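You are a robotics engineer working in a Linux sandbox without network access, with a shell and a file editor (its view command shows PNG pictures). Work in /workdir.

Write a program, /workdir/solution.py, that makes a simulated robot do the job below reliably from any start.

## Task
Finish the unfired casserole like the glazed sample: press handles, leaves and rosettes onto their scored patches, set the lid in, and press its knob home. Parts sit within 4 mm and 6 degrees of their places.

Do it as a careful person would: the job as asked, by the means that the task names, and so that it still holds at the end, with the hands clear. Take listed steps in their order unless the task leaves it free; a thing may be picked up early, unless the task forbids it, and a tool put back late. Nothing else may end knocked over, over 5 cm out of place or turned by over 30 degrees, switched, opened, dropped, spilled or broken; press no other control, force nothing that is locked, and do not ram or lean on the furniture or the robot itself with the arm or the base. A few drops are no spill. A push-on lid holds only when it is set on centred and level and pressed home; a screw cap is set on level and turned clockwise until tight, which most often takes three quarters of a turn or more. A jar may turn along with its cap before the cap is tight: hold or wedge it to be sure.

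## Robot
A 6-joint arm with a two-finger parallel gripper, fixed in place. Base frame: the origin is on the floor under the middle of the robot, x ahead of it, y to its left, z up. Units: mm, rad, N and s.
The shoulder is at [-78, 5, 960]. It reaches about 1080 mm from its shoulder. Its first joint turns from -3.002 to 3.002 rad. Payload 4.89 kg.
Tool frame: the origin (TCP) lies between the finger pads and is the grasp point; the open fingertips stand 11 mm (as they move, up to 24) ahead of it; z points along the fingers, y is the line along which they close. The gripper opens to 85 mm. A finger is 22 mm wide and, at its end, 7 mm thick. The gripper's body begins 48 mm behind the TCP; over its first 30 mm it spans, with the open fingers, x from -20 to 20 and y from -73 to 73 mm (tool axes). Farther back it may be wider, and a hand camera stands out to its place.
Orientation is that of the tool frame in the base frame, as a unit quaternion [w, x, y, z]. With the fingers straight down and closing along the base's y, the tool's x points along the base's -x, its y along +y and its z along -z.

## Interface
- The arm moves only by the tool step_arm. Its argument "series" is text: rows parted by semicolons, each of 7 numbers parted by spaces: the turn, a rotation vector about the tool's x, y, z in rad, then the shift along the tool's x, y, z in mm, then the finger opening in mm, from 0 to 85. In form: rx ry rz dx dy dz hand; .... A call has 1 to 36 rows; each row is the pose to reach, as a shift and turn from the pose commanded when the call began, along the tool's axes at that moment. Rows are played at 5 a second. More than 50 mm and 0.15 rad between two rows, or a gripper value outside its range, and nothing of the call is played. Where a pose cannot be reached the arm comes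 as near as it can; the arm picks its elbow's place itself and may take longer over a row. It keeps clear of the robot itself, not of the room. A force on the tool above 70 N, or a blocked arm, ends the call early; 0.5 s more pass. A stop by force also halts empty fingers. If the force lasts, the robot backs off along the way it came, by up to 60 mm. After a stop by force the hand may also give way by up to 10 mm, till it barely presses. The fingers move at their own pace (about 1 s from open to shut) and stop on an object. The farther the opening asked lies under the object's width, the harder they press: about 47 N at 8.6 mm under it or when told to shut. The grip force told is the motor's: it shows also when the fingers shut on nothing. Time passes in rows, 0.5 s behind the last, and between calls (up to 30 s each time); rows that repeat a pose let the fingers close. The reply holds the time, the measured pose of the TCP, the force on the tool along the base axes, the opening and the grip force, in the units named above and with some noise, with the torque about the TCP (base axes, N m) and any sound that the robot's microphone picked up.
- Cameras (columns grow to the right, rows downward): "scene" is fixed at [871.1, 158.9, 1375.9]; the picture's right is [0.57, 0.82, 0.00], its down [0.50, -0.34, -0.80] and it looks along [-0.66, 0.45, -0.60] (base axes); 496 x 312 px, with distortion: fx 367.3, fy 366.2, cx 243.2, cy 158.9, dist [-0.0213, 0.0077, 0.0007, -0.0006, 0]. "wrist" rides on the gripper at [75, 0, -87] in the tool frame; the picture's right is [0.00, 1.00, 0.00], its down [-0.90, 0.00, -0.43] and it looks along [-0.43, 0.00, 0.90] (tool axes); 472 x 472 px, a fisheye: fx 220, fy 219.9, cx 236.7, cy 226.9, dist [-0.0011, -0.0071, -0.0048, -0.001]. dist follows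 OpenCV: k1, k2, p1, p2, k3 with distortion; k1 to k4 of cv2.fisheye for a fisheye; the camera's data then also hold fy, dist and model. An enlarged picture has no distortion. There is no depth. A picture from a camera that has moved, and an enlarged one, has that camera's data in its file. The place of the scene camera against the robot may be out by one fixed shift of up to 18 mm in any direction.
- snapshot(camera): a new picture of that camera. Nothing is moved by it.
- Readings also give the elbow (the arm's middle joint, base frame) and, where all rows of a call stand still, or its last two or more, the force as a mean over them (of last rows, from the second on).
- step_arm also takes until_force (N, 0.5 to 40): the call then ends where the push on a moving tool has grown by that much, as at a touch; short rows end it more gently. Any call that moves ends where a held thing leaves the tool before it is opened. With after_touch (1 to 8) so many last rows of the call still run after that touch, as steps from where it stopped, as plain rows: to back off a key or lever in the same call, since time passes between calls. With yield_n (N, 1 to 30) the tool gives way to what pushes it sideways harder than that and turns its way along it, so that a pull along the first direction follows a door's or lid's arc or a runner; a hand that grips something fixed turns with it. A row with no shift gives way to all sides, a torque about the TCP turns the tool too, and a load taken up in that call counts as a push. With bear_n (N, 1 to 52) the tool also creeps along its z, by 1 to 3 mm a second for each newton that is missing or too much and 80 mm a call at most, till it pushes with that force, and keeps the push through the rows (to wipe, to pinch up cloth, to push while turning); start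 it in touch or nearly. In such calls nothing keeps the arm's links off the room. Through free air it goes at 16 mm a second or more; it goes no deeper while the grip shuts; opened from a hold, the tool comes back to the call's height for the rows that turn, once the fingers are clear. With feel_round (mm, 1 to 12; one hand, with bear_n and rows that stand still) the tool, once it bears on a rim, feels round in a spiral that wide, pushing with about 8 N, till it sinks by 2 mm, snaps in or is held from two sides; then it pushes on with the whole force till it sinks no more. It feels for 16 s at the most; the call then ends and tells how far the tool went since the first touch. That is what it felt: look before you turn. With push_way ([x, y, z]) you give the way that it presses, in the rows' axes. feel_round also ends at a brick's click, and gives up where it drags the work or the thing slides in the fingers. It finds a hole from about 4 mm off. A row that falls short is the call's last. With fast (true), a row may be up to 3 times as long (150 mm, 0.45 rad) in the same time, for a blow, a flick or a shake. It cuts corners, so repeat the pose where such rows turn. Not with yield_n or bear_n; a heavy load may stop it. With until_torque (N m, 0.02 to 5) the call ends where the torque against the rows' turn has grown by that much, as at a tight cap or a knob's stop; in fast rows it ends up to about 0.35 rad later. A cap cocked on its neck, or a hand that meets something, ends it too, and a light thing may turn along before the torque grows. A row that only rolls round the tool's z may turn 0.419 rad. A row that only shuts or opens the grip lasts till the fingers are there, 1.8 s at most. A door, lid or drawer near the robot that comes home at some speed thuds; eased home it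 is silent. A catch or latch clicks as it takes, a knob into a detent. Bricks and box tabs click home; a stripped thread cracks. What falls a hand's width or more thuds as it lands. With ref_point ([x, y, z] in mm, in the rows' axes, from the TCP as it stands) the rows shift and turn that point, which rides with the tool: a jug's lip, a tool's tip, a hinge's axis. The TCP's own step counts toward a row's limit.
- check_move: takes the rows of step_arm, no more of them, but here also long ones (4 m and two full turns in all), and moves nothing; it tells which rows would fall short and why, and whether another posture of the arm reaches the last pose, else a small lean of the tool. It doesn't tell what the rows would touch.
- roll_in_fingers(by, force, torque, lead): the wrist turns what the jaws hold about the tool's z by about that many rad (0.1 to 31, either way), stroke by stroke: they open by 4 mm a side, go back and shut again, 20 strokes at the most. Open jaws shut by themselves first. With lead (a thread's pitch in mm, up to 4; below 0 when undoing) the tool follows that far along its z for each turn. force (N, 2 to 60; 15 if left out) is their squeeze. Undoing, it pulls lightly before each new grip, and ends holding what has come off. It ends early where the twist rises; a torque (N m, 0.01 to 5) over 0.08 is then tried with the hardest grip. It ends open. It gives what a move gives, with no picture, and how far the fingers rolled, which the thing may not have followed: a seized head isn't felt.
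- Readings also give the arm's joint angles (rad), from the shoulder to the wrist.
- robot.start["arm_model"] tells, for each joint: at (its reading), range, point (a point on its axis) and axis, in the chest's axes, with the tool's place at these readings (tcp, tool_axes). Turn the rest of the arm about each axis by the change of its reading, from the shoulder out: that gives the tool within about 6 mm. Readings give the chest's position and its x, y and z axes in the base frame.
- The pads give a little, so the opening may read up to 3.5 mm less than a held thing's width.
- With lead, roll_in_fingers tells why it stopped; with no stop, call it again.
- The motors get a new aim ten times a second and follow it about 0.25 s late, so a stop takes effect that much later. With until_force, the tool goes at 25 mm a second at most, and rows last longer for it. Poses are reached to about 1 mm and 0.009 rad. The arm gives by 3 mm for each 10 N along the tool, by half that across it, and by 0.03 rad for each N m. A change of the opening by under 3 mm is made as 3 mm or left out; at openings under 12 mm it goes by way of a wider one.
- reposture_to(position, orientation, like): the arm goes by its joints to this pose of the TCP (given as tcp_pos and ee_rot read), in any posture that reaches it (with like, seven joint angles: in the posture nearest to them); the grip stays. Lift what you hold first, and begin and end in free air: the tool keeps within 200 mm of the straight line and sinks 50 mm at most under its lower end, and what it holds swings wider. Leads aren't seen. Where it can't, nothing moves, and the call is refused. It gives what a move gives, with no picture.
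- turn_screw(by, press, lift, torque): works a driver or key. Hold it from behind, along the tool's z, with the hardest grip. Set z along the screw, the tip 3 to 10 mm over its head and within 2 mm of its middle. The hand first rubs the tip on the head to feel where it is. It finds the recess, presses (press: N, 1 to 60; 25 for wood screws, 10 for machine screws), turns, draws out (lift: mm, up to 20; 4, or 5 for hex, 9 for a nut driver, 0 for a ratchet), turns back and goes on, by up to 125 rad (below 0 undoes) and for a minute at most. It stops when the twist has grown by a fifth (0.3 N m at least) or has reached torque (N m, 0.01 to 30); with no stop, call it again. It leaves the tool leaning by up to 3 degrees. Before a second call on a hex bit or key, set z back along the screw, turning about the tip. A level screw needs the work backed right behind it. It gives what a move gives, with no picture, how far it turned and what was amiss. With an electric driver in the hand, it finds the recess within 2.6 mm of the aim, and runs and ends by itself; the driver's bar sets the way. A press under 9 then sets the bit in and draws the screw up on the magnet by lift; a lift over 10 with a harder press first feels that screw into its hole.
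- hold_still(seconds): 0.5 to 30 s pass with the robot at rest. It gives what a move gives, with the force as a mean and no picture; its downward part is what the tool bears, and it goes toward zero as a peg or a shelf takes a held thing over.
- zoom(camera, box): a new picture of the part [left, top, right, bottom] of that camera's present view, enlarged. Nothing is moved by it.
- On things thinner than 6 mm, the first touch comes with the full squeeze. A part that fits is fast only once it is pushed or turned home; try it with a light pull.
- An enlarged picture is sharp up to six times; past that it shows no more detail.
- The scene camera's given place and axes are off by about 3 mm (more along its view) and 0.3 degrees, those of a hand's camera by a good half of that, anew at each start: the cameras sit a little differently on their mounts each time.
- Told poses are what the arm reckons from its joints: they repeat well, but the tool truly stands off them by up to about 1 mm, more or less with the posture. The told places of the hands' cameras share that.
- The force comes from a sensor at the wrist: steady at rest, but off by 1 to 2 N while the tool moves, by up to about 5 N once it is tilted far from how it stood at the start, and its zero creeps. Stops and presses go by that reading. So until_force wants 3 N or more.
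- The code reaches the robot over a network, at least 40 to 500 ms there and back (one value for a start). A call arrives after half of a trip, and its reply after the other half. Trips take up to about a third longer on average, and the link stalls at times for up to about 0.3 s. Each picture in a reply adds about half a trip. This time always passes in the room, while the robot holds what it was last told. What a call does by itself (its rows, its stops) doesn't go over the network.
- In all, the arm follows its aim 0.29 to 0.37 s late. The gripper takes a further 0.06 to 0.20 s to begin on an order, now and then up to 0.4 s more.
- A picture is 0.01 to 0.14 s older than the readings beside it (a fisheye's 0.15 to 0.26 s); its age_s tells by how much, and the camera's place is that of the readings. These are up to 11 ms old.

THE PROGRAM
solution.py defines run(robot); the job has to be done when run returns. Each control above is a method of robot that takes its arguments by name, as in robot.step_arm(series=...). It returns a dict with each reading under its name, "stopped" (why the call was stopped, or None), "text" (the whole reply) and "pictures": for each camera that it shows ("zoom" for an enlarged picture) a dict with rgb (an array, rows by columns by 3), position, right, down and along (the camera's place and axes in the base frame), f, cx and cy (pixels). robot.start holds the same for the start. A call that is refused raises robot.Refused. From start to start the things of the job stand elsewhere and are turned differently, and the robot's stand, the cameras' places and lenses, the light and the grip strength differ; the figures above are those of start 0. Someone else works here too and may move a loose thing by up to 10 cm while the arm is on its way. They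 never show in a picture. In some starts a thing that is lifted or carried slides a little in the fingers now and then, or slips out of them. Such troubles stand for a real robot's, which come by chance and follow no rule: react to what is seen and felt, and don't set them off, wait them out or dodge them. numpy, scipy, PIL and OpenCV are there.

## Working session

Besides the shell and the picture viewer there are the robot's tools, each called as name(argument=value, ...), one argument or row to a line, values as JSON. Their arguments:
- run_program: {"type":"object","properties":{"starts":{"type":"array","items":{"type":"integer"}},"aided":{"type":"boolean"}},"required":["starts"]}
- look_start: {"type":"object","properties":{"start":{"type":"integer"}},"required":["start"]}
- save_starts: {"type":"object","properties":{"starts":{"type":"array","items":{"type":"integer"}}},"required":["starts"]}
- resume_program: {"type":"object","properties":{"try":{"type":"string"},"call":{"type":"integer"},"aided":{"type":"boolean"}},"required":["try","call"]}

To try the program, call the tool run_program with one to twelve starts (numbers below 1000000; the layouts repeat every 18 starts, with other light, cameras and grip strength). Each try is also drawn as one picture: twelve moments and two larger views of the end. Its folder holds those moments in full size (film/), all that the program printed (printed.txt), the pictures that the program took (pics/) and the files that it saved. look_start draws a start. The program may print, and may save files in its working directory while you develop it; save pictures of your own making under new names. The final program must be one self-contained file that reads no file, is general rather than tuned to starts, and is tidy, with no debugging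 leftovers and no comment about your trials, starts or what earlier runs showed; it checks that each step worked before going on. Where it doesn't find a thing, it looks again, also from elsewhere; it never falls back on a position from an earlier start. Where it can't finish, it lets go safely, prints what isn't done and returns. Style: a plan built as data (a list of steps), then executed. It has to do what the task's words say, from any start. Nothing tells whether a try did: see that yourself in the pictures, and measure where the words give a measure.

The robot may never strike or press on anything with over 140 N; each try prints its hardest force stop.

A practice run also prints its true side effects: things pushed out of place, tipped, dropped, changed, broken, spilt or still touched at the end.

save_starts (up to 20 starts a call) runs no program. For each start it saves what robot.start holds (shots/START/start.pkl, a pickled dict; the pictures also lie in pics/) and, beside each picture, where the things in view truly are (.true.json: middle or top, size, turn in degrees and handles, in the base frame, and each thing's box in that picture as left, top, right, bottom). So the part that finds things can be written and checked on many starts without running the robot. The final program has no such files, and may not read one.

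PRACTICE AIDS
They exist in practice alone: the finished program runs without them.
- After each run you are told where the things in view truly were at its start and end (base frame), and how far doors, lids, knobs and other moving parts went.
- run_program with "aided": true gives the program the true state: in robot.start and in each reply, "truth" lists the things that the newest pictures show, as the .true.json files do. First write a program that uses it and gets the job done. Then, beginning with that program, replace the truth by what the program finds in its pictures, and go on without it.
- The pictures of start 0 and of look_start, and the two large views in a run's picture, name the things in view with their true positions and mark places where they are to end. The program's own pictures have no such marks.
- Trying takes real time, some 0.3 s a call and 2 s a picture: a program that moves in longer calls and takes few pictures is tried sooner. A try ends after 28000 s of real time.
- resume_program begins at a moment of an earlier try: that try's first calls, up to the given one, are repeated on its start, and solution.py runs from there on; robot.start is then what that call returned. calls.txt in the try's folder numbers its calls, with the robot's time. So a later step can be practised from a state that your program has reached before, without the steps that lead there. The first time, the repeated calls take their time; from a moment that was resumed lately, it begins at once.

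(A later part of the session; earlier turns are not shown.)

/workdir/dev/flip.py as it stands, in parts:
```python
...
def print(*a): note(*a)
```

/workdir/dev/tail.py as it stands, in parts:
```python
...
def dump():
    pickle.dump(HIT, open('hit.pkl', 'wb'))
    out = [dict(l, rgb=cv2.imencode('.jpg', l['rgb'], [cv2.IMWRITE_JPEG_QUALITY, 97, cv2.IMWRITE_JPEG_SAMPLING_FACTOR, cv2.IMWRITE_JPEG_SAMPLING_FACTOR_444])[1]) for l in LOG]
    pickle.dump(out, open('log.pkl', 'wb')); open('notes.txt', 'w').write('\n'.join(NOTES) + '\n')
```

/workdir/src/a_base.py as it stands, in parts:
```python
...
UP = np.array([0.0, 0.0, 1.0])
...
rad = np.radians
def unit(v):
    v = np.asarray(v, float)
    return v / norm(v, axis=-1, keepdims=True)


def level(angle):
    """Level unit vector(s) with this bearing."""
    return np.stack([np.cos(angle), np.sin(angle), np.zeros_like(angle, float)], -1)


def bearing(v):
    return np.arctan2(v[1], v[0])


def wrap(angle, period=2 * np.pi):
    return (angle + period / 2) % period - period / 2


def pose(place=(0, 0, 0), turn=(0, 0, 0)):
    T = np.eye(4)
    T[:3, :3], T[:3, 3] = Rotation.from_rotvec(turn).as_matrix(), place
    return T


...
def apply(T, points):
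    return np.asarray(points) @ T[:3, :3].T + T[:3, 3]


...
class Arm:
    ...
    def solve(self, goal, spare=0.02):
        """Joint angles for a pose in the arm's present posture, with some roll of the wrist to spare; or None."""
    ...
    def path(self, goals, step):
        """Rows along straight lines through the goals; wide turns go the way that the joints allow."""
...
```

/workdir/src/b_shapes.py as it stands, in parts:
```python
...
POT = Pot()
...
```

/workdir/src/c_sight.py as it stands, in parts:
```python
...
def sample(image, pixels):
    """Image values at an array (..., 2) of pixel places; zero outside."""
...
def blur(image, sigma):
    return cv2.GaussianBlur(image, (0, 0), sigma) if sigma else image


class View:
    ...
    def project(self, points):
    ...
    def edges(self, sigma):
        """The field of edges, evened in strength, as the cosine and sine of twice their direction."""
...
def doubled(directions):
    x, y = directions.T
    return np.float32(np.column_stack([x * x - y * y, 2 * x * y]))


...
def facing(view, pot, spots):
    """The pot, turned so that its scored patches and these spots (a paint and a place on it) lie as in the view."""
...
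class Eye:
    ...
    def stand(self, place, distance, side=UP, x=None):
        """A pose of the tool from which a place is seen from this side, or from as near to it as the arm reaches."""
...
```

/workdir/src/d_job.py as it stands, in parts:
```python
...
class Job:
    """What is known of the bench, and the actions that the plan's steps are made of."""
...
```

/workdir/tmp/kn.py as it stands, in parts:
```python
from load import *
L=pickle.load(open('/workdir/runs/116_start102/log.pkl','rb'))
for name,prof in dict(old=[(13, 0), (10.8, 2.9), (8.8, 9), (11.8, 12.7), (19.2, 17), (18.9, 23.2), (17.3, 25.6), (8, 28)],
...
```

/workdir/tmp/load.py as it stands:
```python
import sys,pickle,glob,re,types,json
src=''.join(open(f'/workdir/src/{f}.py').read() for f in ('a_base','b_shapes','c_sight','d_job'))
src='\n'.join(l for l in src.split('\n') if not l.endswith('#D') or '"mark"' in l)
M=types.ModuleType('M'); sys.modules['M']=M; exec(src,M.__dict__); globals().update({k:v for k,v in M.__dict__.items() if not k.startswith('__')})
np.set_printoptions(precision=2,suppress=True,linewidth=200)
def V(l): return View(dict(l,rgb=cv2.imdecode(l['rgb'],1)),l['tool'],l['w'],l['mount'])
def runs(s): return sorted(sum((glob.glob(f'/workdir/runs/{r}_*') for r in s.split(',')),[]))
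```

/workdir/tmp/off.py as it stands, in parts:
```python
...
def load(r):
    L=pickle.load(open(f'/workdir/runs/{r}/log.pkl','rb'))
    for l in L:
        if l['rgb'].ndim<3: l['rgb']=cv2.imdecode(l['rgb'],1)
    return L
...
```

```bash
cd /workdir; sed -n 330,620p src/d_job.py
```

```text
        raise Lost(f"no loose {kind.name} was found")

    def free_place(self):
        """The place on the slab that is farthest from the parts on it."""
        self.arm.travel(self.eye.stand(self.slab[:3, 3], 400), hand=85)
        view, grid = self.eye.zoom(self.slab[:3, 3], 170), disc(UP * 25, 150, 4)
        self.slab = fit([view], SLAB, self.slab, (5, 5, 0, 0, 0, 1.5), [(POT, self.pot)])
        paint = np.max([view.paint(kind.paint, self.bench) for kind in (HANDLES, LEAVES, ROSETTES)], axis=0)
        top, inner = (apply(self.slab, grid[(abs(grid[:, :2]) < half).all(1)]) for half in ((78, 113), (50, 75)))
        parts = top[sample(blur(paint, 2), view.project(top)) > 0.5]
        room = norm(inner[:, None] - parts, axis=2).min(1, initial=75)
        return inner[np.argmax(room - 0.05 * norm(inner - self.slab[:3, 3], axis=1))]

    # ---- taking and carrying

    def solids(self, but=None):
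        """The shapes and poses of the sample, the slab, the pot and what is on it, but for one step's thing."""
        trimmings = [(step.kind.shape, self.pot @ step.seat) for step in self.placed - {but}]
        return [(SLAB, self.slab), (POT, self.pot), *trimmings, *self.sample]

    def gaps(self, points):
        """How far each of these points keeps off the solids; the pot is given a wider berth."""
        return np.min([shape.distance(apply(inv(T), points)) - 1.5 * (shape is POT) for shape, T in self.solids()], 0)

    def room(self, tool, opening):
        """How far the hand keeps off the bench and the solids."""
        hand = apply(tool, hand_outline(opening))
        return min(hand[:, 2].min() - BENCH, self.gaps(hand).min())

    def reaches(self, *goals, spare=5):
        """Whether the arm gets to all these poses with its links well off the solids."""
        arm = self.arm
        return arm.reaches(*goals, spare=spare) and all(self.gaps(arm.links(T)).min() > LINK_RADIUS for T in goals)

    def handiest(self, T, count, hold, rise, opening=None):
        """T turned by a count-th of a turn or several, to where the arm holds it best and can lift it; or None."""
        options = sorted((T @ turn for turn in turns(count)), key=lambda P: P[:3, 0] @ self.arm.outward(P[:3, 3]))
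        return next((P for P in options[:max(2, count // 2)]
                     if (opening is None or self.room(moved(P @ hold, UP), opening) > 3)
                     and self.reaches(P @ hold, P @ pose(UP * rise) @ hold, spare=15)), None)

    def plan_hold(self, kind, thing, seat):
        """The hold with the least lean, and how the upright thing and its seat are turned for it; or None."""
        for lean in rad([0, 10, 15, 20, 25, 30, 35]):
            hold, is_round = kind.hold(lean), kind.folds == ROUND
            start = self.handiest(thing, kind.folds, hold, 145 if is_round else 60, kind.width + 14)
            end = self.handiest(seat, ROUND if is_round else 2, hold, 45)
            if start is not None and end is not None:
                return hold, start, end
        return None

    def take(self, kind, hold, thing):
        """Go down to an upright thing, looking at it twice on the way, and pinch it."""
        self.arm.travel(moved(thing @ hold, UP * 38), hand=kind.width + 14)
        for last in (False, True):
            view = self.eye.zoom(kind.middle(thing), kind.shape.radius + 15)
            seen = fit([view], kind.shape, thing, (2.5, 2.5, 0, 0, 0, 4 * (kind.folds < ROUND)))
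            if not self.sees(view, kind, seen, least=0.5) or last and norm(offset(thing, seen)[:2]) > 2.5:
                raise Trouble(f"the {kind.name} is not where it was")
            thing = seen
            if not last and self.arm.move(moved(thing @ hold, UP * 30), thing @ hold, step=5, touch=5):
                raise Trouble(f"the fingers met something beside the {kind.name}")
        self.held, self.way = kind, [self.arm.aim]
        self.grasp()
        note(kind.name, "at", thing[:3, 3], "lean", np.degrees(np.arccos(-hold[2, 2])), self.arm.width, self.arm.squeeze)  #D

    def pick(self, step):
        """Find the step's thing and take it. Gives the tool's pose in its frame, and its seat in the pot's frame."""
        kind = step.kind
        for _ in range(7):
            thing, upright = self.find(kind)
            plan = upright and self.plan_hold(kind, thing, self.pot @ step.seat @ pose((0, -kind.low, 0)))
            self.misses.append(thing[:3, 3])
            self.remember(thing[:3, 3])
            if plan:
                hold, start, end = plan
                self.take(kind, hold, start)
                self.misses.pop()
                return hold, inv(self.pot) @ end
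            self.set_right(kind, thing)
        raise Trouble(f"the {kind.name} cannot be set upright")

    def remember(self, place):
        """Note a place at which to look first for what is sought."""
        others = [haunt for haunt in self.haunts[self.sought] if norm((haunt - place)[:2]) > 30]
        self.haunts[self.sought] = [np.r_[place[:2], BENCH], *others]

    def grasp(self):
        self.arm.still(6, self.held.grip)
        self.check_hold()

    def holds(self):
        return self.arm.squeeze > 8 and self.arm.width > self.arm.hand + 1

    def check_hold(self):
        if not self.holds():
            raise Slipped(f"the {self.held.name} is not in the fingers")
        if abs(self.arm.width - self.held.width) > max(2.5, self.held.spare / 4):
            raise Trouble(f"the {self.held.name} sits askew in the fingers")

    def carry(self, *goals):
        self.way += goals
        self.arm.move(*goals, step=22)
        self.check_hold()

    def headroom(self, place):
        """The height at which the held part clears what stands near this place."""
        shape = self.held.shape
        if (abs(apply(inv(self.slab), place)[:2]) < np.add((85, 120), shape.radius + 35)).all():
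            return BENCH + 37 + (HANDLE.height if self.sought is HANDLES else shape.height)
        gaps = [norm((place - spot)[:2]) - kind.shape.radius for kind in (LIDS, KNOBS) for spot in self.haunts[kind]]
        return BENCH + (45 if min(gaps, default=0) < shape.radius + 45 else 16)

    def round_the_pot(self, hold, end):
        """Poses of the tool that take the held part upright, low and round the pot's near side toward end."""
        arm, centre, start = self.arm, self.pot[:3, 3], self.arm.aim @ inv(hold)
        near = bearing(-arm.outward(centre))
        sides = [wrap(bearing(T[:3, 3] - centre) - near) for T in (start, end)]
        yaws = [wrap(bearing(T[:3, 0]) - bearing(-arm.outward(T[:3, 3]))) for T in (start, end)]
        radii = np.array([norm((T[:3, 3] - centre)[:2]) for T in (start, end)])
        route = [at_height(start, max(self.headroom(start[:3, 3]), start[2, 3] + 12)) @ hold]
        count = int(max(abs(sides[1] - sides[0]) / 0.12, abs(yaws[1] - yaws[0]) / 0.3)) + 2
        for side, yaw in zip(np.linspace(*sides, count)[1:], np.linspace(*yaws, count)[1:]):
            for radius in max(150, *(radii - 300 * abs(side - np.array(sides)))) + np.arange(0, 60, 6):
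                place = centre + radius * level(near + side)
                tool = at_height(pose(place, UP * (bearing(-arm.outward(place)) + yaw)), self.headroom(place)) @ hold
                if self.room(tool, self.held.width) > 5:
                    break
            route.append(tool)
        return route

    def leave(self, step=None):
        """Note that the fingers are about to let go, and of which step's thing on its seat."""
        self.held, self.way = None, []
        self.placed |= {step} - {None}

    def put_back(self):
        """Set what is held down where it was taken, and open the fingers."""
        arm, kind, way = self.arm, self.held, self.way
        self.leave()
        try:
            arm.still(6, kind.grip)
            if self.holds():
                nearest = np.argmin([norm(T[:3, 3] - arm.tool[:3, 3]) for T in way])
                arm.move(*way[nearest:0:-1], moved(way[0], 12 * UP), step=22)
                arm.move(moved(way[0], -10 * UP), step=2, touch=3)
        except Slipped:
            pass
        self.remember(apply(arm.tool, UP * fingertips(arm.width)))
        arm.still(4, kind.ease)

    def let_go(self):
        """Put down what is held, and lift the hand clear."""
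        arm = self.arm
        try:
            if self.held:
                self.put_back()
            if arm.aim[2, 3] < BENCH + 200:
                arm.withdraw(-45 * arm.aim[:3, 2])
            arm.move(arm.above(arm.aim))
        except (Trouble, self.robot.Refused) as trouble:
            print(f"letting go: {trouble}")

    # ---- things that have fallen

    def grips(self, kind, thing):
        """The ways to pinch a thing as it lies: a cost, the tool's pose, and the width."""
        for (middle, way, width, slip), sign, degrees in product(PINCHES[kind], (1, -1), LEANS):
            way = sign * thing[:3, :3] @ way
            if abs(way[2]) > 0.8:
                continue
            jaws = frame(apply(thing, middle), way, -UP) @ frame((0, 0, 0), *level(rad([degrees, degrees + 90])))
            failures = sum(norm((T - jaws)[:3, 3]) < 45 and abs(T[:3, 1] @ way) > 0.85 for T in self.failed)
            if failures > 1 or lean_of(jaws) > lean_limit(jaws[2, :3]) + 1:
                continue
            cost = 60 * failures + lean_of(jaws) / 3 - 10 * jaws[:3, 2] @ self.arm.outward(jaws[:3, 3])
            for aside, depth in PADS:
                tool = jaws @ pose((aside, 0, depth - fingertips(width)))
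                if kind.shape.distance(apply(inv(thing) @ tool, hand_outline(width + kind.spare))).min() > 0.5:
                    room = min(self.room(T, width + kind.spare) for T in (tool, *way_out(tool)))
                    if room > 0.2:
                        yield cost + slip / depth - 4 * min(room, 3), tool, width

    def release(self, kind, held, width):
        """A cost, and the tool's pose that sets a thing, held at this pose in it, most nearly upright on the origin."""
        lean = rad(min(lean_of(held), lean_limit(held[:3, 2])))
        tool = inv(frame(kind.middle(held), np.sin(lean) * level(bearing(held[:3, 2])) - np.cos(lean) * UP, (1, 0, 0)))
        foot, finger = lowest(tool @ held, kind.shape.points), lowest(tool, hand_outline(width))
        tip, drop = 180 - lean_of(tool @ held), max(foot - finger, 0)
        cost = np.interp(tip, (0, kind.topple, kind.topple + 10, 100, 180), (0, 25, 80, 120, 200))
        return cost + drop + lean_of(tool) / 3, moved(tool, (drop - foot) * UP)

    def plan_regrasp(self, kind, thing, place):
        """The tool's poses that take a thing from where it lies to the most upright rest at place, and the width."""
        outward = self.arm.outward(place)
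        plans = [(cost + more, start, down, width) for cost, start, width in self.grips(kind, thing)
                 for more, down in [self.release(kind, inv(start) @ thing, width)]]
        for _, start, down, width in sorted(plans, key=lambda plan: plan[0]):
            if not self.reaches(start, *way_out(start)[2:]):
                continue
            top = (inv(start) @ thing)[:3, 2]
            ends = (moved(turn @ down, place) for turn in turns(12))
            for end in sorted(ends, key=lambda T: T[:3, :3] @ (10 * top + (1, 0, -5)) @ outward):
                if (end[:3, 2] @ outward > -0.2 and self.room(moved(end, 4 * UP), width + 10) > 3
                        and self.reaches(end, *way_out(end)[2::2])):
                    note("   regrasp", len(plans), _, "lean", np.sign(start[2, 0]) * lean_of(start), np.sign(end[2, 0]) * lean_of(end), "w", width, "tip", 180 - lean_of(end @ inv(start) @ thing), "room", self.room(start, width + 7))  #D
                    return start, end, width
        return None

    def is_free(self, stroke):
        """Whether the shut fingers can get to these poses, through them and away."""
        path = [*way_out(stroke[0]), *stroke, *way_out(stroke[-1])]
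        return all(self.room(T, 0) > 0.5 for T in path) and self.reaches(*path)

    def plan_rocking(self, lid, place):
        """The tool's poses through which the shut fingers rock a lid on its back till its rim can be pinched."""
        stub, outward = apply(lid, UP * LID.height), self.arm.outward(lid[:3, 3])
        for side in level(bearing(outward) + rad([0, 40, -40, 80, -80, 120, -120])):
            tools = (frame(stub + 42 * side, lean * outward - UP, -outward) for lean in (0, 0.3, 0.6))
            strokes = ([moved(T @ pose(-fingertips(0) * UP), up * UP) for up in range(75, 0, -14)] for T in tools)
            stroke = next(filter(self.is_free, strokes), None)
            if stroke and self.plan_regrasp(LIDS, frame(stub, -UP - side / 2, side) @ pose(-UP * LID.height), place):
                note("   rock", np.degrees(bearing(side)))  #D
                return stroke
        return None

    def plan_nudge(self, kind, thing):
        """The tool's poses through which the shut fingers push a thing toward the open."""
        points, middle = apply(thing, kind.shape.points[::10]), kind.middle(thing)
        away, hand = level(bearing(middle - self.pot[:3, 3])), hand_outline(0)

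        def cramp(way):
            end = np.r_[middle[:2], BENCH + 4] + 50 * way
            return max(norm(end - self.pot[:3, 3]), 165) + max(norm(end[:2]), PLUMB_REACH) - self.gaps([end])[0] / 2

        ways = [way for way in level(rad(np.arange(0, 360, 12)))
                if min(self.gaps(points + 3 * UP + way * gone).min() for gone in range(10, 60, 10)) > -4]
        stances = list(product((0, 6, -6, 12, -12), (2.5, 5, 11), (0, 0.3, 0.6, 0.95), turns(8)))
        for way, (aside, height, lean, turn) in product(sorted(ways, key=cramp), stances):
            tips = frame(middle + aside * np.cross(UP, way), downward(middle) - lean * away, away)
            tool = tips @ turn @ pose(-fingertips(0) * UP)
            tool = moved(tool, (points[:, 2].min() + height - lowest(tool, hand)) * UP)
            if self.room(tool, 0) < 0.5:
                continue
            touch = next((gone for gone in range(-kind.shape.radius - 36, 0, 2)
                          if kind.shape.distance(apply(inv(thing) @ moved(tool, gone * way), hand)).min() < 0), None)
            stroke = [moved(tool, (touch + gone) * way) for gone in range(-7, 50, 7)] if touch else []
            if stroke and self.is_free(stroke):
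                note("   nudge", np.degrees(bearing(way)), aside, height, lean, touch)  #D
                return stroke
        raise Trouble(f"the {kind.name} can be neither pinched nor pushed as it lies")

    def reach_in(self, kind, tool, opening):
        """Bring the fingers to a pose beside a thing, feeling for anything in their way."""
        arm, (above, leaning, *way) = self.arm, way_out(tool)[::-1]
        arm.travel(above, hand=opening)
        if arm.move(leaning, touch=10) or arm.move(*way, tool, step=5, touch=4) and norm((arm.tool - tool)[:3, 3]) > 2:
            arm.move(*(T for T in (*way[::-1], leaning) if T[2, 3] > arm.tool[2, 3] + 3), above)
            raise Trouble(f"the fingers met something beside the {kind.name}")

    def back_out(self):
        way = way_out(self.arm.aim)
        self.arm.withdraw((way[2] - self.arm.aim)[:3, 3])
        self.arm.move(*way[3:])

    def nudge(self, kind, thing, place):
        """Push a thing that cannot be pinched as it lies."""
        on_back = kind is LIDS and lean_of(thing) < 40
        stroke = on_back and self.plan_rocking(thing, place) or self.plan_nudge(kind, thing)
        self.reach_in(kind, stroke[0], 0)
        self.arm.move(stroke[-1], step=3, touch=10)
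        note("   pushed", norm((self.arm.aim - stroke[0])[:3, 3]))  #D
        self.arm.withdraw((stroke[0] - stroke[1])[:3, 3] / 2)
        self.back_out()
        self.track_pot(self.look_at_pot(self.pot, 0))

    def set_right(self, kind, thing):
        """Pinch a thing as it lies, and set it down on a free place of the slab, as nearly upright as the hand can."""
        arm, place = self.arm, self.free_place()
        plan = self.plan_regrasp(kind, thing, place)
        if plan is None:
            return self.nudge(kind, thing, place)
        start, end, width = plan
        self.failed.append(start)
        self.reach_in(kind, start, width + kind.spare)
        self.held, self.way = replace(kind, grip=width - 3, ease=width + kind.spare), [arm.aim]
        for grip in width - np.array([3, 6, 8]) if kind.grip else [0]:
            arm.still(6, grip)
            if arm.width > grip + 2:
                break
        self.held = replace(self.held, width=arm.width, grip=grip)
```

```bash
cd /workdir; sed -n 620,860p src/d_job.py
```

```text
        self.held = replace(self.held, width=arm.width, grip=grip)
        note("   width", arm.width, arm.squeeze)  #D
        way, over = way_out(start), way_out(end)[-1]
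        if kind.folds < ROUND:
            self.carry(*way)
            base = frame(apply(arm.aim, UP * (fingertips(width) + 30)), UP, -arm.outward(start[:3, 3]))
            self.carry(*self.round_the_pot(inv(base) @ arm.aim, frame(place, UP, -arm.outward(place))))
        else:
            self.carry(*way[:-1])
            self.carry(arm.above(way[-1]), arm.above(over))
        self.carry(over, moved(end, 45 * UP), moved(end, 1.4 * kind.spare * UP))
        touch = arm.feel(-UP, 3.5 * kind.spare, force=2.5, step=1)
        note("   down", (touch - end)[2, 3])  #D
        self.remember(place)
        self.failed, self.misses = [], []
        self.leave()
        arm.play([touch] * 5, width + 10)
        self.back_out()

    # ---- handles, leaves and rosettes

    def look_at_patch(self, kind, seat, guess, spread):
        """Follow the pot, and find the part that lies on the patch between the fingers. None if it isn't seen."""
        self.track_pot(self.eye.zoom(apply(self.pot, 0.6 * seat[:3, 3] + 48 * UP), 110), [(kind.shape, guess)])
        view = self.eye.zoom(kind.middle(self.pot @ seat), 40)
        part = fit([view], kind.shape, laid_on(self.pot @ seat, guess), spread)
        self.pot = fit([view], POT, self.pot, (1, 1, 0, 0, 0, 1), [(kind.shape, part)])
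        return part if self.sees(view, kind, part) else None

    def touch_patch(self, kind, seat, hold):
        """Rest the held part on its patch, correcting till it lies true. Gives the hold as it then is."""
        arm = self.arm
        for _ in range(5):
            place = self.pot @ seat
            arm.move(place @ pose(8 * UP) @ hold)
            self.check_hold()
            arm.feel(-place[:3, 2], 18, force=2, step=0.5)
            part = self.look_at_patch(kind, seat, arm.tool @ inv(hold), (2.5, 1.5, 0, kind.sway, 0, kind.swivel))
            if part is None:
                raise Trouble(f"the {kind.name} sits askew in the fingers")
            hold, error = inv(part) @ arm.tool, offset(self.pot @ seat, part)
            note("   touch", error[[0, 1, 3, 5]], "proud", offset(place, arm.tool @ inv(self.nominal))[2])  #D
            if norm(error[:2]) < 1.7 and norm(error[3:]) < 3:
                return hold
            arm.move(moved(arm.aim, 6 * place[:3, 2]))
        raise Trouble(f"the {kind.name} does not come to lie true on its patch")

    def stick(self, step, seat, nominal):
        """Press the held part on and ease the fingers; unless it stays clear of both, pinch it and press harder."""
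        arm, kind, hold = self.arm, step.kind, nominal
        for force in np.linspace(2.5, 6, 8):
            hold = self.touch_patch(kind, seat, hold)
            normal, touch = (self.pot @ seat)[:3, 2], arm.tool
            downhill = unit(normal * normal[2] - UP)
            arm.bear(-normal, force)
            note("   force", arm.push(-normal))  #D
            arm.still(5, kind.ease)
            drift = min((arm.tool - touch)[:3, 3] @ downhill, 0)
            arm.play([moved(arm.aim, 2 * normal * (not kind.sway) + (kind.low / 2 - drift) * downhill)] * 3)
            play, centred = (arm.width - kind.width) / 2, laid_on(self.pot @ seat, arm.tool @ inv(hold))
            spread = (2.5, 2.5, 0, kind.sway, 0, 2 * kind.swivel)
            part = self.look_at_patch(kind, seat, moved(centred, downhill * play / 2), spread)
            if part is None:
                note("   unseen")  #D
                part = moved(centred, downhill * play)
            slide = (apply(part, UP * kind.pinch) - apply(centred, UP * kind.pinch)) @ downhill
            error = offset(self.pot @ seat, part)
            note("   eased", error[[0, 1, 3, 5]], "gap", play - slide)  #D
            if 0.4 - play < slide < play - 0.8 and norm(error[:2]) < 2.7 and norm(error[3:]) < 4:
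                self.leave(step)
                arm.withdraw(max(slide, 0) * downhill + normal, hand=max(kind.ease, 25))
                return
            proud = np.clip(offset(np.eye(4), hold @ inv(nominal))[2], -5, 5) if kind.sway else 0
            hold = pose(UP * proud) @ nominal
            across = apply(inv(self.pot @ seat) @ centred, UP * kind.pinch)[1]
            again = self.pot @ seat @ pose((error[0], across, 0.3)) @ hold
            arm.play(arm.path([again], 5) + [again] * 2)
            self.grasp()
        raise Trouble(f"the {kind.name} does not stay on its patch")

    def press_on(self, step):
        """Take a part to its patch, and press it on till it stays there when the fingers open."""
        hold, seat = self.pick(step)
        self.nominal = hold  #D
        over = self.pot @ seat @ pose(45 * UP)
        self.carry(*self.round_the_pot(hold, over), over @ hold)
        self.track_pot(self.eye.zoom(apply(self.pot, 0.6 * seat[:3, 3] + 48 * UP), 110), [(step.kind.shape, over)])
        self.stick(step, seat, hold)
        self.arm.withdraw(20 * over[:3, 2], step=3)
        self.arm.withdraw(25 * over[:3, 2])

    # ---- lid and knob

    def measure_hold(self, kind, hold):
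        """The tool's pose in the frame of the round thing that it holds up."""
        guess = self.arm.tool @ inv(hold)
        view = self.eye.zoom(kind.middle(guess), kind.shape.radius + 15)
        thing = fit([view], kind.shape, guess, (3, 0.7, 3, 0, 4, 0), axes=guess @ pose(UP * kind.pinch))
        note("   in hand", offset(guess, thing)[:5])  #D
        if not self.sees(view, kind, thing):
            raise Trouble(f"the {kind.name} sits askew in the fingers")
        return inv(thing) @ self.arm.tool

    def lower_onto(self, step, sight):
        """Take a round thing and rest it on its seat, which sight finds. Gives the tool's pose at the touch."""
        arm, kind = self.arm, step.kind
        hold, seat = self.pick(step)
        over = self.pot @ seat @ pose(32 * UP)
        self.carry(at_height(arm.aim @ inv(hold), over[2, 3]) @ hold, over @ hold)
        for _ in range(4):
            hold = self.measure_hold(kind, hold)
            place = sight(seat, [(kind.shape, arm.tool @ inv(hold))])
            arm.move(place @ pose(18 * UP) @ hold)
            touch = arm.feel(-UP, 28, force=3, step=1.5)
            note("   touch", offset(place, touch @ inv(hold))[:3])  #D
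            if offset(place, touch @ inv(hold))[2] < 4:
                return touch
            arm.move(place @ pose(32 * UP) @ hold)
            self.check_hold()
        raise Trouble(f"the {kind.name} does not go down onto its seat")

    def sight_mouth(self, seat, covers):
        self.track_pot(self.eye.zoom(apply(self.pot, 100 * UP), 125), covers)
        return self.pot @ seat

    def sight_stub(self, seat, covers):
        self.sight_mouth(seat, covers + [(LID, self.pot @ LID_SEAT)])
        view, covers = self.eye.zoom(apply(self.pot, 125 * UP), 90), covers + [(POT, self.pot)]
        lid = fit_in_gap(view, LID, self.pot @ seat @ inv(KNOB_SEAT), covers)
        note("   lid", offset(self.pot @ seat, lid)[:2])  #D
        if marked(view, self.pot, GALLERY) or not self.sees(view, LIDS, lid, covers):
            raise Trouble("the lid is not seen in the casserole")
        return lid @ KNOB_SEAT

    def set_in(self, step):
        """Take the lid by its stub and lower it into the pot's mouth."""
        touch = self.lower_onto(step, self.sight_mouth)
        self.leave(step)
        self.arm.play([touch] * 5, step.kind.ease)
        self.arm.withdraw(50 * UP)

    def press_home(self, step):
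        """Lower the knob onto the lid's stub and push till it snaps home."""
        arm = self.arm
        touch = self.lower_onto(step, self.sight_stub)
        while "snap" not in arm.play([moved(arm.aim, -2.5 * UP)] * 4)["text"]:
            if arm.push(-UP) > 55 or arm.aim[2, 3] < touch[2, 3] - 30:
                raise Trouble("the knob does not snap home")
        note("   snap", arm.push(-UP))  #D
        self.leave(step)
        arm.play([moved(touch, -2 * UP)] * 3)
        arm.still(4, step.kind.ease)
        arm.withdraw(50 * UP)

    # ---- checking

    def is_done(self, step):
        """Whether the step's thing is seen sitting true on its seat, from one side or another."""
        kind, is_round = step.kind, step.kind.folds == ROUND
        side = 0.55 * np.degrees(bearing(step.seat[:3, 3]))
        for degrees in (side, side - np.copysign(30, side)):
            self.track_pot(self.look_at_pot(self.pot, degrees))
            seat, covers = self.pot @ step.seat, self.solids(but=step) * (kind is LIDS)
            view = self.eye.zoom(kind.middle(seat), kind.shape.radius + 20)
            thing = fit([view], kind.shape, seat, (2, 2, 0, kind.sway / 3, 0, 3 * (not is_round)), covers)
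            error, gaping = offset(seat, thing), kind is LIDS and marked(view, self.pot, GALLERY)
            seen = self.sees(view, kind, thing, covers) and not gaping
            note("   check", error[[0, 1, 3, 5]], view.picture["log"]["seen"])  #D
            if seen and norm(error[:3]) < 4 and norm(error[3:]) < 6:
                return True
        return False

    def finish(self, step, tries=12):
        """Do a step, anew after any trouble, till it is seen to be done."""
        self.sought = step.kind
        while tries > 0:
            tries -= 1
            try:
                if self.pot is None:
                    self.survey()
                if step in (self.placed if step.kind is KNOBS else self.begun) and self.is_done(step):
                    self.placed.add(step)
                    return True
                if step in self.placed:
                    print(f"{step.text}: the {step.kind.name} is not on its seat")
                    self.remember(apply(self.pot @ step.seat, 80 * UP))
                self.placed.discard(step)
                self.begun.append(step)
                step.action(self, step)
            except (Trouble, self.robot.Refused) as trouble:
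                print(f"{step.text}: {trouble}")
                self.let_go()
                tries -= 3 * isinstance(trouble, Lost)
        return False

    def review(self, steps):
        """Go over these steps, doing again what has come undone, till a round finds them all done."""
        for _ in range(4):
            before = len(self.begun)
            if not all(self.finish(step) for step in steps):
                break
            if len(self.begun) == before:
                return True
        return False


@dataclass(frozen=True, eq=False)
class Step:
    text: str
    action: callable
    kind: Kind
    seat: np.ndarray        # in the pot's frame
    review: bool = False    # whether all the work so far is looked over after it


PLAN = [
    Step("press on the first handle", Job.press_on, HANDLES, seat_on(np.eye(4), 90)),
    Step("press on the second handle", Job.press_on, HANDLES, seat_on(np.eye(4), -90)),
    Step("press on the first leaf", Job.press_on, LEAVES, seat_on(np.eye(4), 54)),
    Step("press on the second leaf", Job.press_on, LEAVES, seat_on(np.eye(4), -54)),
    Step("press on the first rosette", Job.press_on, ROSETTES, seat_on(np.eye(4), 18)),
    Step("press on the second rosette", Job.press_on, ROSETTES, seat_on(np.eye(4), -18), review=True),
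    Step("set the lid in", Job.set_in, LIDS, LID_SEAT),
    Step("press the knob home", Job.press_home, KNOBS, LID_SEAT @ KNOB_SEAT, review=True),
]


def run(robot):
    job = Job(robot)
    try:
        for count, step in enumerate(PLAN, 1):
            if not job.finish(step) or step.review and not job.review(PLAN[:count]):
                undone = [other for other in PLAN if other not in job.placed] or [step]
                print("Not done:", "; ".join(other.text for other in undone))
                return
    finally:
        job.let_go()
    print("The casserole is finished.")
```

```bash
cd /workdir/tmp; cat > s94.py <<'EOF'
from load import *
r='/workdir/runs/117_start94'
L=pickle.load(open(r+'/log.pkl','rb'))
class R: start=pickle.load(open(f'/workdir/shots/{94%18}/start.pkl','rb'))
j=Job(R)
for i in (2,4,6):
    l=L[i]; v=V(l)
    f=[f for f in l['fits'] if f[0]=='POT'][0][1]
    pot=facing(v,f,[])
    print(i,l['tag'],pot[:3,3],np.degrees(bearing(pot[:3,0])), 'tool',l['tool'][:3,3])
    j.arm.angles=j.arm.solve(l['tool'])
    print('  angles',j.arm.angles)
    for degrees in (-50,0,50):
        front, middle = bearing(pot[:3, 0]), apply(pot, UP * 100)
        side = unit(level(front + rad(degrees)) + 1.45 * UP)
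        try:
            T=j.eye.stand(middle, 270, side, level(front - 0.8 * rad(degrees))); print('  ',degrees,T[:3,3],j.arm.solve(T))
        except OutOfReach as e: print('  ',degrees,e)
    rings = np.array([apply(seat, ring) for seat, ring, _ in POT.patches])
    def misfit(T):
        pixels = v.project(apply(T, rings))
        along = unit(np.roll(pixels, 1, 1) - np.roll(pixels, -1, 1)).reshape(-1, 2)
        return (sample(v.edges(1.2), pixels.reshape(-1, 2)) * doubled(along)).sum()
    m=np.array([misfit(pose(f[:3,3],UP*rad(a))) for a in range(-180,180)])
    idx=[k for k in range(360) if m[k]<=m[k-1] and m[k]<=m[(k+1)%360]]
    idx=sorted(idx,key=lambda k:m[k])[:6]
    print('  ',[(k-180,round(float(m[k]),1)) for k in idx])
EOF
python s94.py; python sh.py 117_start94:2,4,6 3 480
```

```text
2 measure_pot survey [387.65 602.39 740.  ] 3.0000000000000004 tool [ 423.9  664.  1052.6]
  angles [ 0.89  0.64  0.95  1.59  1.58 -0.17]
   -50 a place to look from is out of reach
   0 [ 427.7   605.49 1033.15] [ 0.71  0.79  0.72  1.01  1.22 -2.57]
   50 [ 369.43  689.93 1015.85] [ 0.95  0.9   0.53  1.12  1.51 -1.55]
   [(3, -236.9), (-136, -232.7), (-1, -231.5), (8, -226.7), (20, -219.0), (-27, -217.9)]
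4 measure_pot survey [387.56 602.36 740.  ] -1.0000000000000029 tool [ 424.   664.2 1051.3]
  angles [ 0.89  0.64  0.96  1.6   1.57 -0.18]
   -50 a place to look from is out of reach
   0 [ 427.73  602.66 1033.15] [ 0.7   0.76  0.79  1.07  1.19 -2.52]
   50 [ 379.61  689.   1017.06] [ 0.93  0.91  0.52  1.11  1.47 -1.5 ]
   [(-1, -231.0), (-136, -227.3), (3, -223.9), (-5, -219.1), (9, -213.2), (-26, -211.9)]
6 measure_pot survey [387.44 603.85 740.  ] -135.0 tool [ 424.   664.3 1051.5]
  angles [ 0.89  0.64  0.95  1.59  1.57 -0.18]
   -50 [292.11 689.08 990.23] [ 1.25  0.57  1.37  2.11  2.16 -0.29]
   0 [ 359.75  574.75 1033.15] [0.91 0.19 1.92 2.71 1.64 0.1 ]
   50 [472.81 506.88 989.09] [0.48 0.28 1.85 2.38 1.02 0.46]
   [(-135, -242.9), (62, -225.2), (58, -223.5), (52, -223.3), (78, -223.1), (45, -222.3)]
```

View /workdir/tmp/m.png

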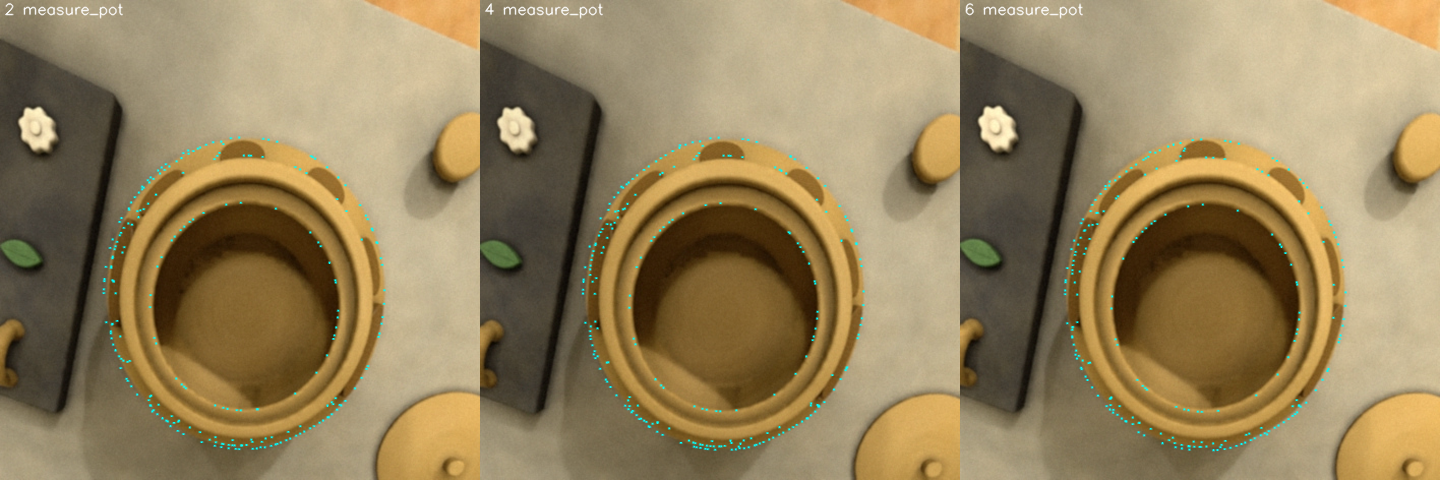

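```bash
cd /workdir; cat src/b_shapes.py; cat dev/tail.py
```

```text
# ---------------------------------------------------------------- shapes


class Shape:
    """A solid given by its signed distance function. Its origin is the middle of its foot."""

    def __init__(self, distance, radius, height, shell=1.5, tries=300000):
        self.distance, self.radius, self.height = distance, radius, height
        low, high = np.array([-radius, -radius, 0]) - shell, np.array([radius, radius, height]) + shell
        cloud = np.random.default_rng(0).uniform(low, high, (tries, 3))
        cloud = cloud[abs(distance(cloud) - 0.6 * shell) < 0.4 * shell]
        for _ in range(2):
            slope = np.stack([distance(cloud + d) - distance(cloud - d) for d in 0.1 * np.eye(3)], -1) / 0.2
            self.normals = unit(slope + 1e-9)
            self.points = cloud - self.normals * (distance(cloud) / (norm(slope, axis=1) + 1e-9))[:, None]
            cloud = self.points + self.normals * shell / 2

    def hides(self, points, eye):
        """Which points lie behind the solid, seen from eye."""
        rays = unit(eye - points)
        middle = ((UP * self.height / 2 - points) * rays).sum(1, keepdims=True)
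        first = np.maximum(middle - self.radius, 0)
        steps = first + np.linspace(0.1, 1, 24) ** 1.5 * np.maximum(middle + self.radius - first, 0)
        return self.distance(points[:, None] + rays[:, None] * steps[..., None]).min(1) < -0.3

    def grazed(self, eye):
        """Points where the line of sight grazes the solid, the truest first, and their outward directions."""
        slant = abs(np.einsum("ij,ij->i", self.normals, unit(self.points - eye)))
        chosen = np.flatnonzero(slant < 0.1)
        chosen = chosen[np.argsort(slant[chosen])]
        return self.points[chosen], self.normals[chosen]

    def outline(self, eye, spacing):
        """The grazed points that can be seen from eye, thinned out to this spacing."""
        points, normals = self.grazed(eye)
        cells = np.floor(unit(points - eye) * norm(eye) / spacing) @ (1, 1e4, 1e8)
        chosen = np.unique(cells, return_index=True)[1]
        chosen = chosen[~self.hides(points[chosen], eye)]
        return points[chosen], normals[chosen]

    def resting(self, degrees):
        """Its pose on a level top when it is tipped sideways by so much, with its top toward x."""
        T = pose(turn=(0, rad(degrees), 0)) @ pose(-UP * self.height / 2, UP * np.pi / 2)
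        return moved(T, -UP * apply(T, self.points)[:, 2].min())


def turned(profile, swell=lambda angle: 1):
    """Distance function of a profile (radius, height) swept round z; swell scales the radius by the bearing."""
    corners = np.array(profile, float)
    corners = np.vstack([corners, corners[::-1] * (-1, 1)])
    r, z = np.arange(0, corners[:, 0].max() + 8, 0.25), np.arange(-8, corners[:, 1].max() + 8, 0.25)
    grid = np.stack(np.meshgrid(r, z, indexing="ij"), -1)
    table, inside = np.full(grid.shape[:2], np.inf), np.zeros(grid.shape[:2], bool)
    for a, b in zip(corners, np.roll(corners, 1, 0)):
        share = np.clip((grid - a) @ (b - a) / ((b - a) @ (b - a)), 0, 1)
        table = np.minimum(table, norm(grid - a - share[..., None] * (b - a), axis=-1))
        if a[1] != b[1]:
            crossing = a[0] + (z - a[1]) * (b[0] - a[0]) / (b[1] - a[1])
            inside ^= ((a[1] > z) != (b[1] > z)) & (r[:, None] < crossing)
    table[inside] *= -1

    def distance(p):
        radius = np.hypot(p[..., 0], p[..., 1]) / swell(np.arctan2(p[..., 1], p[..., 0]))
        beyond = np.hypot(np.maximum(radius - r[-1], 0), p[..., 2] - np.clip(p[..., 2], z[0], z[-1]))
        return ndimage.map_coordinates(table, [4 * radius, 4 * (p[..., 2] - z[0])], order=1, mode="nearest") + beyond
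    return distance


HANDLE_FOOT = turned([(8.1, 0), (8, 1.5), (5.8, 9.5)])


def handle_distance(p):
    x, y, z = abs(p[..., 0]), p[..., 1], p[..., 2] - 3.5
    arch = np.sqrt((np.hypot(x, np.maximum(z, 0)) - 21.2) ** 2 + y ** 2 + np.minimum(z, 0) ** 2) - 5.8
    return np.minimum(np.maximum(arch, -p[..., 2]), HANDLE_FOOT(np.stack([x - 21.2, y, p[..., 2]], -1)))


def leaf_swell(angle):
    across = 10.2 * abs(np.sin(angle))
    return (np.hypot(across, 15.55) - across) / 8.4


def rosette_swell(angle):
    return 0.92 + 0.08 * np.cos(8 * angle)


def block(p, size):
    """Distance from a block of this size with slightly rounded edges."""
    beyond = abs(p - UP * size[2] / 2) - np.array(size) / 2 + 2
    return norm(np.maximum(beyond, 0), axis=-1) + np.minimum(beyond.max(-1), 0) - 2


# A patch on the pot's shoulder; and for each patch its bearing in degrees, its half length and its half width.
SEAT = frame((87.3, 0, 93.3), (np.sin(rad(46)), 0, np.cos(rad(46))), (0, 1, 0))
PATCHES = {90: (33.4, 12), -90: (33.4, 12), 54: (17.6, 9.8), -54: (17.6, 9.8), 18: (13.5, 13.5), -18: (13.5, 13.5)}


def seat_on(pot, degrees):
    """The pose of a scored patch: z stands out of the pot's shoulder, x runs round the pot."""
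    return pot @ pose(turn=UP * rad(degrees)) @ SEAT


class Pot(Shape):
    """The casserole on its bat. Its x axis points between the two round patches."""

    def __init__(self):
        profile = [(108, 0), (110.2, 2.3), (110.2, 8.2), (68, 8.2), (80, 21), (87.4, 31), (94.3, 43), (99.4, 57),
                   (100.3, 65), (99.3, 76), (97.5, 80), (86.3, 92.3), (76, 102), (72, 112), (74, 117.6), (77.1, 118.9),
                   (78.4, 122), (77.1, 125.1), (74, 126.4), (71, 126.2), (69.2, 124), (68.7, 115.5), (59.8, 115),
                   (60, 110), (90, 75), (92, 55), (62, 15)]
        super().__init__(turned(profile), 110, 126, shell=3, tries=1200000)
        ring = level(np.linspace(0, 2 * np.pi, 120, endpoint=False))
        self.patches = [(seat_on(np.eye(4), degrees), ring * (a, b, 0) - 0.9 * UP, unit(ring * (b, a, 0)))
                        for degrees, (a, b) in PATCHES.items()]

    def grazed(self, eye):
        curves = [(apply(seat, points), normals @ seat[:3, :3].T) for seat, points, normals in self.patches
                  if unit(eye - seat[:3, 3]) @ seat[:3, 2] > 0.3]
        return tuple(map(np.vstack, zip(*curves, super().grazed(eye))))


HANDLE = Shape(handle_distance, 30, 31, tries=600000)
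LEAF = Shape(turned([(7.4, 0), (8.4, 1.4), (8.4, 5.9), (7.5, 8.3)], leaf_swell), 17, 8.3, tries=100000)
ROSETTE = Shape(turned([(12.5, 0), (12.5, 5.8), (11.1, 7.6)], rosette_swell), 13, 8, tries=100000)
LID = Shape(turned([(66.5, 0), (66.5, 5.2), (50, 13), (30, 20), (8, 23), (8, 33), (6.5, 35)]),
            67, 35, shell=2.5, tries=600000)
KNOB = Shape(turned([(13, 0), (12, 9), (19.2, 17), (18.9, 23.2), (17.3, 25.6), (8, 28)]), 20, 28, tries=150000)
SLAB = Shape(lambda p: block(p, (170, 240, 25)), 150, 25, shell=3)
POT = Pot()
POT_HULL = Shape(turned([(110, 0), (110, 8), (99, 76), (78, 125)]), 110, 126, shell=4, tries=100000)
SAMPLE = Shape(turned([(68, 110), (87, 133), (99, 159), (98, 181), (72, 214), (78, 224), (10, 240), (19, 262)]),
               100, 262, shell=4)
SAMPLE_HULL = Shape(lambda p: np.minimum(block(p, (180, 200, 115)), SAMPLE.distance(p) - 10), 140, 272, tries=10000)

# Lines that show on a leaf, a rosette and a lid that lie face up, and in the mouth of a pot that has no lid.
VEIN = np.linspace((-10, 0, 8.3), (10, 0, 8.3), 40)
BOSS = 4.2 * level(np.linspace(0, 2 * np.pi, 40)) + 7.6 * UP
STUB = 7.5 * level(np.linspace(0, 2 * np.pi, 40)) + 34 * UP
GALLERY = 60 * level(np.linspace(0, 2 * np.pi, 120)) + 115 * UP


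def fingertips(opening):
    """How far the fingertips stand ahead of the TCP."""
    return np.interp(opening, (0, 25, 40, 60, 85), (24.3, 24.2, 23, 19.5, 11))


def hand_outline(opening):
    """Points round the gripper, its camera and the wrist in the tool's frame, with a little to spare."""
    backs = np.r_[0:24:4, 24:115:8]
    half_x = np.interp(backs, (32, 44, 105), (11, 20, 23))
    half_y = np.interp(backs, (0, 44, 100, 125), (opening / 2 + 7, opening / 2 + 33, 70, 44))
    inner_y = np.interp(backs, (50, 70), (opening / 2, 20))
    body = [np.column_stack([x * half_x, y, fingertips(opening) - backs])
            for x in (-1, 0, 1) for y in (-half_y, -inner_y, inner_y, half_y)]
    wrist = [54 * level(rad(np.arange(0, 360, 20))) - back * UP for back in range(92, 280, 20)]
    return np.vstack([*body, *wrist, *product((61, 81, 101), (-20, 0, 20), (-120, -80))])


import pickle, sys, traceback
LOG = []; NOTES = []; CALLS = [0]
_print = print
def print(*a):
    note(*a); _print(NOTES[-1])
def tag():
    f = sys._getframe(2); names = []
    while f and len(names) < 2:
        if f.f_code.co_name not in ('zoom', 'whole', '<listcomp>'): names.append(f.f_code.co_name)
        f = f.f_back
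    return ' '.join(names)
def note(*a):
    def f(x):
        if isinstance(x, str): return x
        x = np.asarray(x, float)
        return ','.join(f'{v:.2f}' if isinstance(a, tuple) and abs(x).max() <= 1 and x.min() >= 0 else f'{v:.1f}' for v in x.ravel())
    NOTES.append(' '.join(map(f, a)) + f' #{len(LOG) - 1} c{CALLS[0]}')
_fit = fit
SHAPES = {id(v): k for k, v in list(globals().items()) if isinstance(v, Shape)}
def fit(views, shape, guess, spread, covers=(), axes=None):
    T = _fit(views, shape, guess, spread, covers, axes)
    for view in views: view.picture['log']['fits'].append((SHAPES[id(shape)], T, guess, [(SHAPES[id(s)], P) for s, P in covers]))
    return T
_run = run
def run(robot):
    class Counted:
        def __getattr__(self, k):
            v = getattr(robot, k)
            if k in ('start', 'Refused'): return v
            def call(**kw):
                CALLS[0] += 1; r = v(**kw)
                heard = [l for l in r['text'].split('\n') if 'heard' in l]
                if heard: note('     ', *heard)
                return r
            return call
    try: _run(Counted())
    except Exception: print(traceback.format_exc()[-900:])
    finally: dump()
HIT = set(); _file = note.__code__.co_filename
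def _line(code, n):
    if code.co_filename == _file: HIT.add((code.co_qualname.split('.<locals>')[0], n))
    return sys.monitoring.DISABLE
try:
    sys.monitoring.use_tool_id(3, 'cov'); sys.monitoring.register_callback(3, sys.monitoring.events.LINE, _line); sys.monitoring.set_events(3, sys.monitoring.events.LINE)
except Exception as e: _print(e)
def dump():
    pickle.dump(HIT, open('hit.pkl', 'wb'))
    out = [dict(l, rgb=cv2.imencode('.jpg', l['rgb'], [cv2.IMWRITE_JPEG_QUALITY, 97, cv2.IMWRITE_JPEG_SAMPLING_FACTOR, cv2.IMWRITE_JPEG_SAMPLING_FACTOR_444])[1]) for l in LOG]
    pickle.dump(out, open('log.pkl', 'wb')); open('notes.txt', 'w').write('\n'.join(NOTES) + '\n')
```

```bash
cd /workdir/tmp; cat > fc0.py <<'EOF'
from load import *
import os
out=[]
for r in sorted(glob.glob('/workdir/runs/*')):
    n=int(os.path.basename(r)[:3])
    if n<60 or not os.path.exists(r+'/log.pkl'): continue
    try: L=pickle.load(open(r+'/log.pkl','rb'))
    except Exception: continue
    for i,l in enumerate(L):
        if str(l.get('tag','')).startswith('measure_pot'):
            f=[f for f in l['fits'] if f[0]=='POT']
            if f: out.append((os.path.basename(r),i,{k:v for k,v in l.items() if k!='log'},f[0][1]))
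pickle.dump(out,open('over.pkl','wb'))
print(len(out),[(o[0],o[1]) for o in out if o[1]>8])
EOF
python fc0.py; grep -h ^sample ../runs/117*/notes.txt
```

```text
130 [('068_start102', 431)]
sample -320.4,-122.5 0.68 #7 c13
sample -325.4,-125.9 0.73 #7 c13
sample -320.3,-124.2 0.67 #7 c13
sample -325.0,-126.9 0.63 #7 c13
sample -317.4,-119.9 0.74 #7 c13
sample -322.7,-124.6 0.67 #7 c13
sample -316.0,-120.7 0.60 #11 c23
sample -321.2,-124.8 0.65 #7 c13
sample -323.1,-125.0 0.67 #7 c13
sample -325.1,-126.1 0.77 #7 c13
sample -319.9,-122.2 0.69 #7 c13
sample -320.0,-122.4 0.72 #7 c13
```

```bash
cd /workdir/tmp; cat > fc1.py <<'EOF'
from load import *
from multiprocessing import Pool
O=pickle.load(open('over.pkl','rb'))
rings = np.array([apply(seat, ring) for seat, ring, _ in POT.patches])
A=np.arange(-180,180)
def margin(m):
    near=abs(wrap(rad(A+135)))<rad(6); far=abs(wrap(rad(A+135)))>rad(12)
    med=np.median(m)
    return (m[far].min()-med)/(m[near].min()-med), m[near].min()-med, A[m.argmin()]
def one(o):
    name,i,l,f=o; v=V(l)
    def old(T):
        pixels = v.project(apply(T, rings))
        along = unit(np.roll(pixels, 1, 1) - np.roll(pixels, -1, 1)).reshape(-1, 2)
        return (sample(v.edges(1.2), pixels.reshape(-1, 2)) * doubled(along)).sum()
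    light=blur(v.colour[...,0],1.2)
    res=[margin(np.array([old(pose(f[:3,3],UP*rad(a))) for a in A]))]
    # tangential contrast
    for d in (1.5,2.5):
        w=np.array([n[:,0] for _,_,n in POT.patches])
        def new(T):
            a,b=(sample(light,v.project(apply(T@pose(turn=UP*rad(s*d)),rings))) for s in (-1,1))
            return ((a-b)*w).sum()
        res.append(margin(np.array([new(pose(f[:3,3],UP*rad(a))) for a in A])))
    return name,i,np.array(res)
with Pool(6) as p: R=p.map(one,O)
X=np.array([r[2] for r in R])
for k in range(3):
    print(k,'ratio pct',np.percentile(X[:,k,0],[0,50,90,97,100]),'depth',np.percentile(X[:,k,1],[0,50,100]),'yaw',np.percentile(X[:,k,2],[0,5,95,100]))
    print('  worst',[(R[i][0],R[i][1],round(X[i,k,0],2)) for i in np.argsort(-X[:,k,0])[:6]])
EOF
python fc1.py
```

```text
multiprocessing.pool.RemoteTraceback: 
"""
Traceback (most recent call last):
  File "/workdir/tmp/fc1.py", line 11, in one
    name,i,l,f=o; v=V(l)
                    ~^^^
  File "/workdir/tmp/load.py", line 6, in V
    def V(l): return View(dict(l,rgb=cv2.imdecode(l['rgb'],1)),l['tool'],l['w'],l['mount'])
                                     ~~~~~~~~~~~~^^^^^^^^^^^^
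cv2.error: OpenCV(4.12.0) /io/opencv/modules/imgcodecs/src/loadsave.cpp:1268: error: (-215:Assertion failed) buf.checkVector(1, CV_8U) > 0 in function 'imdecode_'

"""

The above exception was the direct cause of the following exception:

Traceback (most recent call last):
  File "/workdir/tmp/fc1.py", line 26, in <module>
    with Pool(6) as p: R=p.map(one,O)
                         ~~~~~^^^^^^^
cv2.error: OpenCV(4.12.0) /io/opencv/modules/imgcodecs/src/loadsave.cpp:1268: error: (-215:Assertion failed) buf.checkVector(1, CV_8U) > 0 in function 'imdecode_'
```

```bash
cd /workdir/tmp; sed -i 's/^def V(l): .*/def V(l): return View(dict(l,rgb=l["rgb"] if l["rgb"].ndim==3 else cv2.imdecode(l["rgb"],1)),l["tool"],l["w"],l["mount"])/' load.py; python fc1.py
```

```text
0 ratio pct [-12.55   0.38   1.12   2.3    2.76] depth [-167.67 -135.82   22.2 ] yaw [-136. -135.  117.  123.]
  worst [('103_start82', 2, np.float64(2.76)), ('108_start68', 2, np.float64(2.62)), ('100_start82', 2, np.float64(2.51)), ('109_start69', 2, np.float64(2.36)), ('099_start82', 2, np.float64(2.29)), ('113_start69', 2, np.float64(2.29))]
1 ratio pct [ 0.33  0.36  0.52  0.6  10.01] depth [-84.86 -64.    -7.15] yaw [-136. -135. -135. -114.]
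  worst [('068_start102', 431, np.float64(10.01)), ('111_start71', 2, np.float64(0.69)), ('114_start71', 2, np.float64(0.63)), ('109_start69', 2, np.float64(0.61)), ('067_start18', 2, np.float64(0.6)), ('108_start68', 2, np.float64(0.6))]
2 ratio pct [ 0.44  0.47  0.59  0.75 14.19] depth [-92.61 -74.08  -5.97] yaw [-136. -135. -135. -114.]
  worst [('068_start102', 431, np.float64(14.19)), ('111_start71', 2, np.float64(0.89)), ('114_start71', 2, np.float64(0.8)), ('109_start69', 2, np.float64(0.75)), ('100_start82', 2, np.float64(0.75)), ('098_start82', 2, np.float64(0.75))]
```

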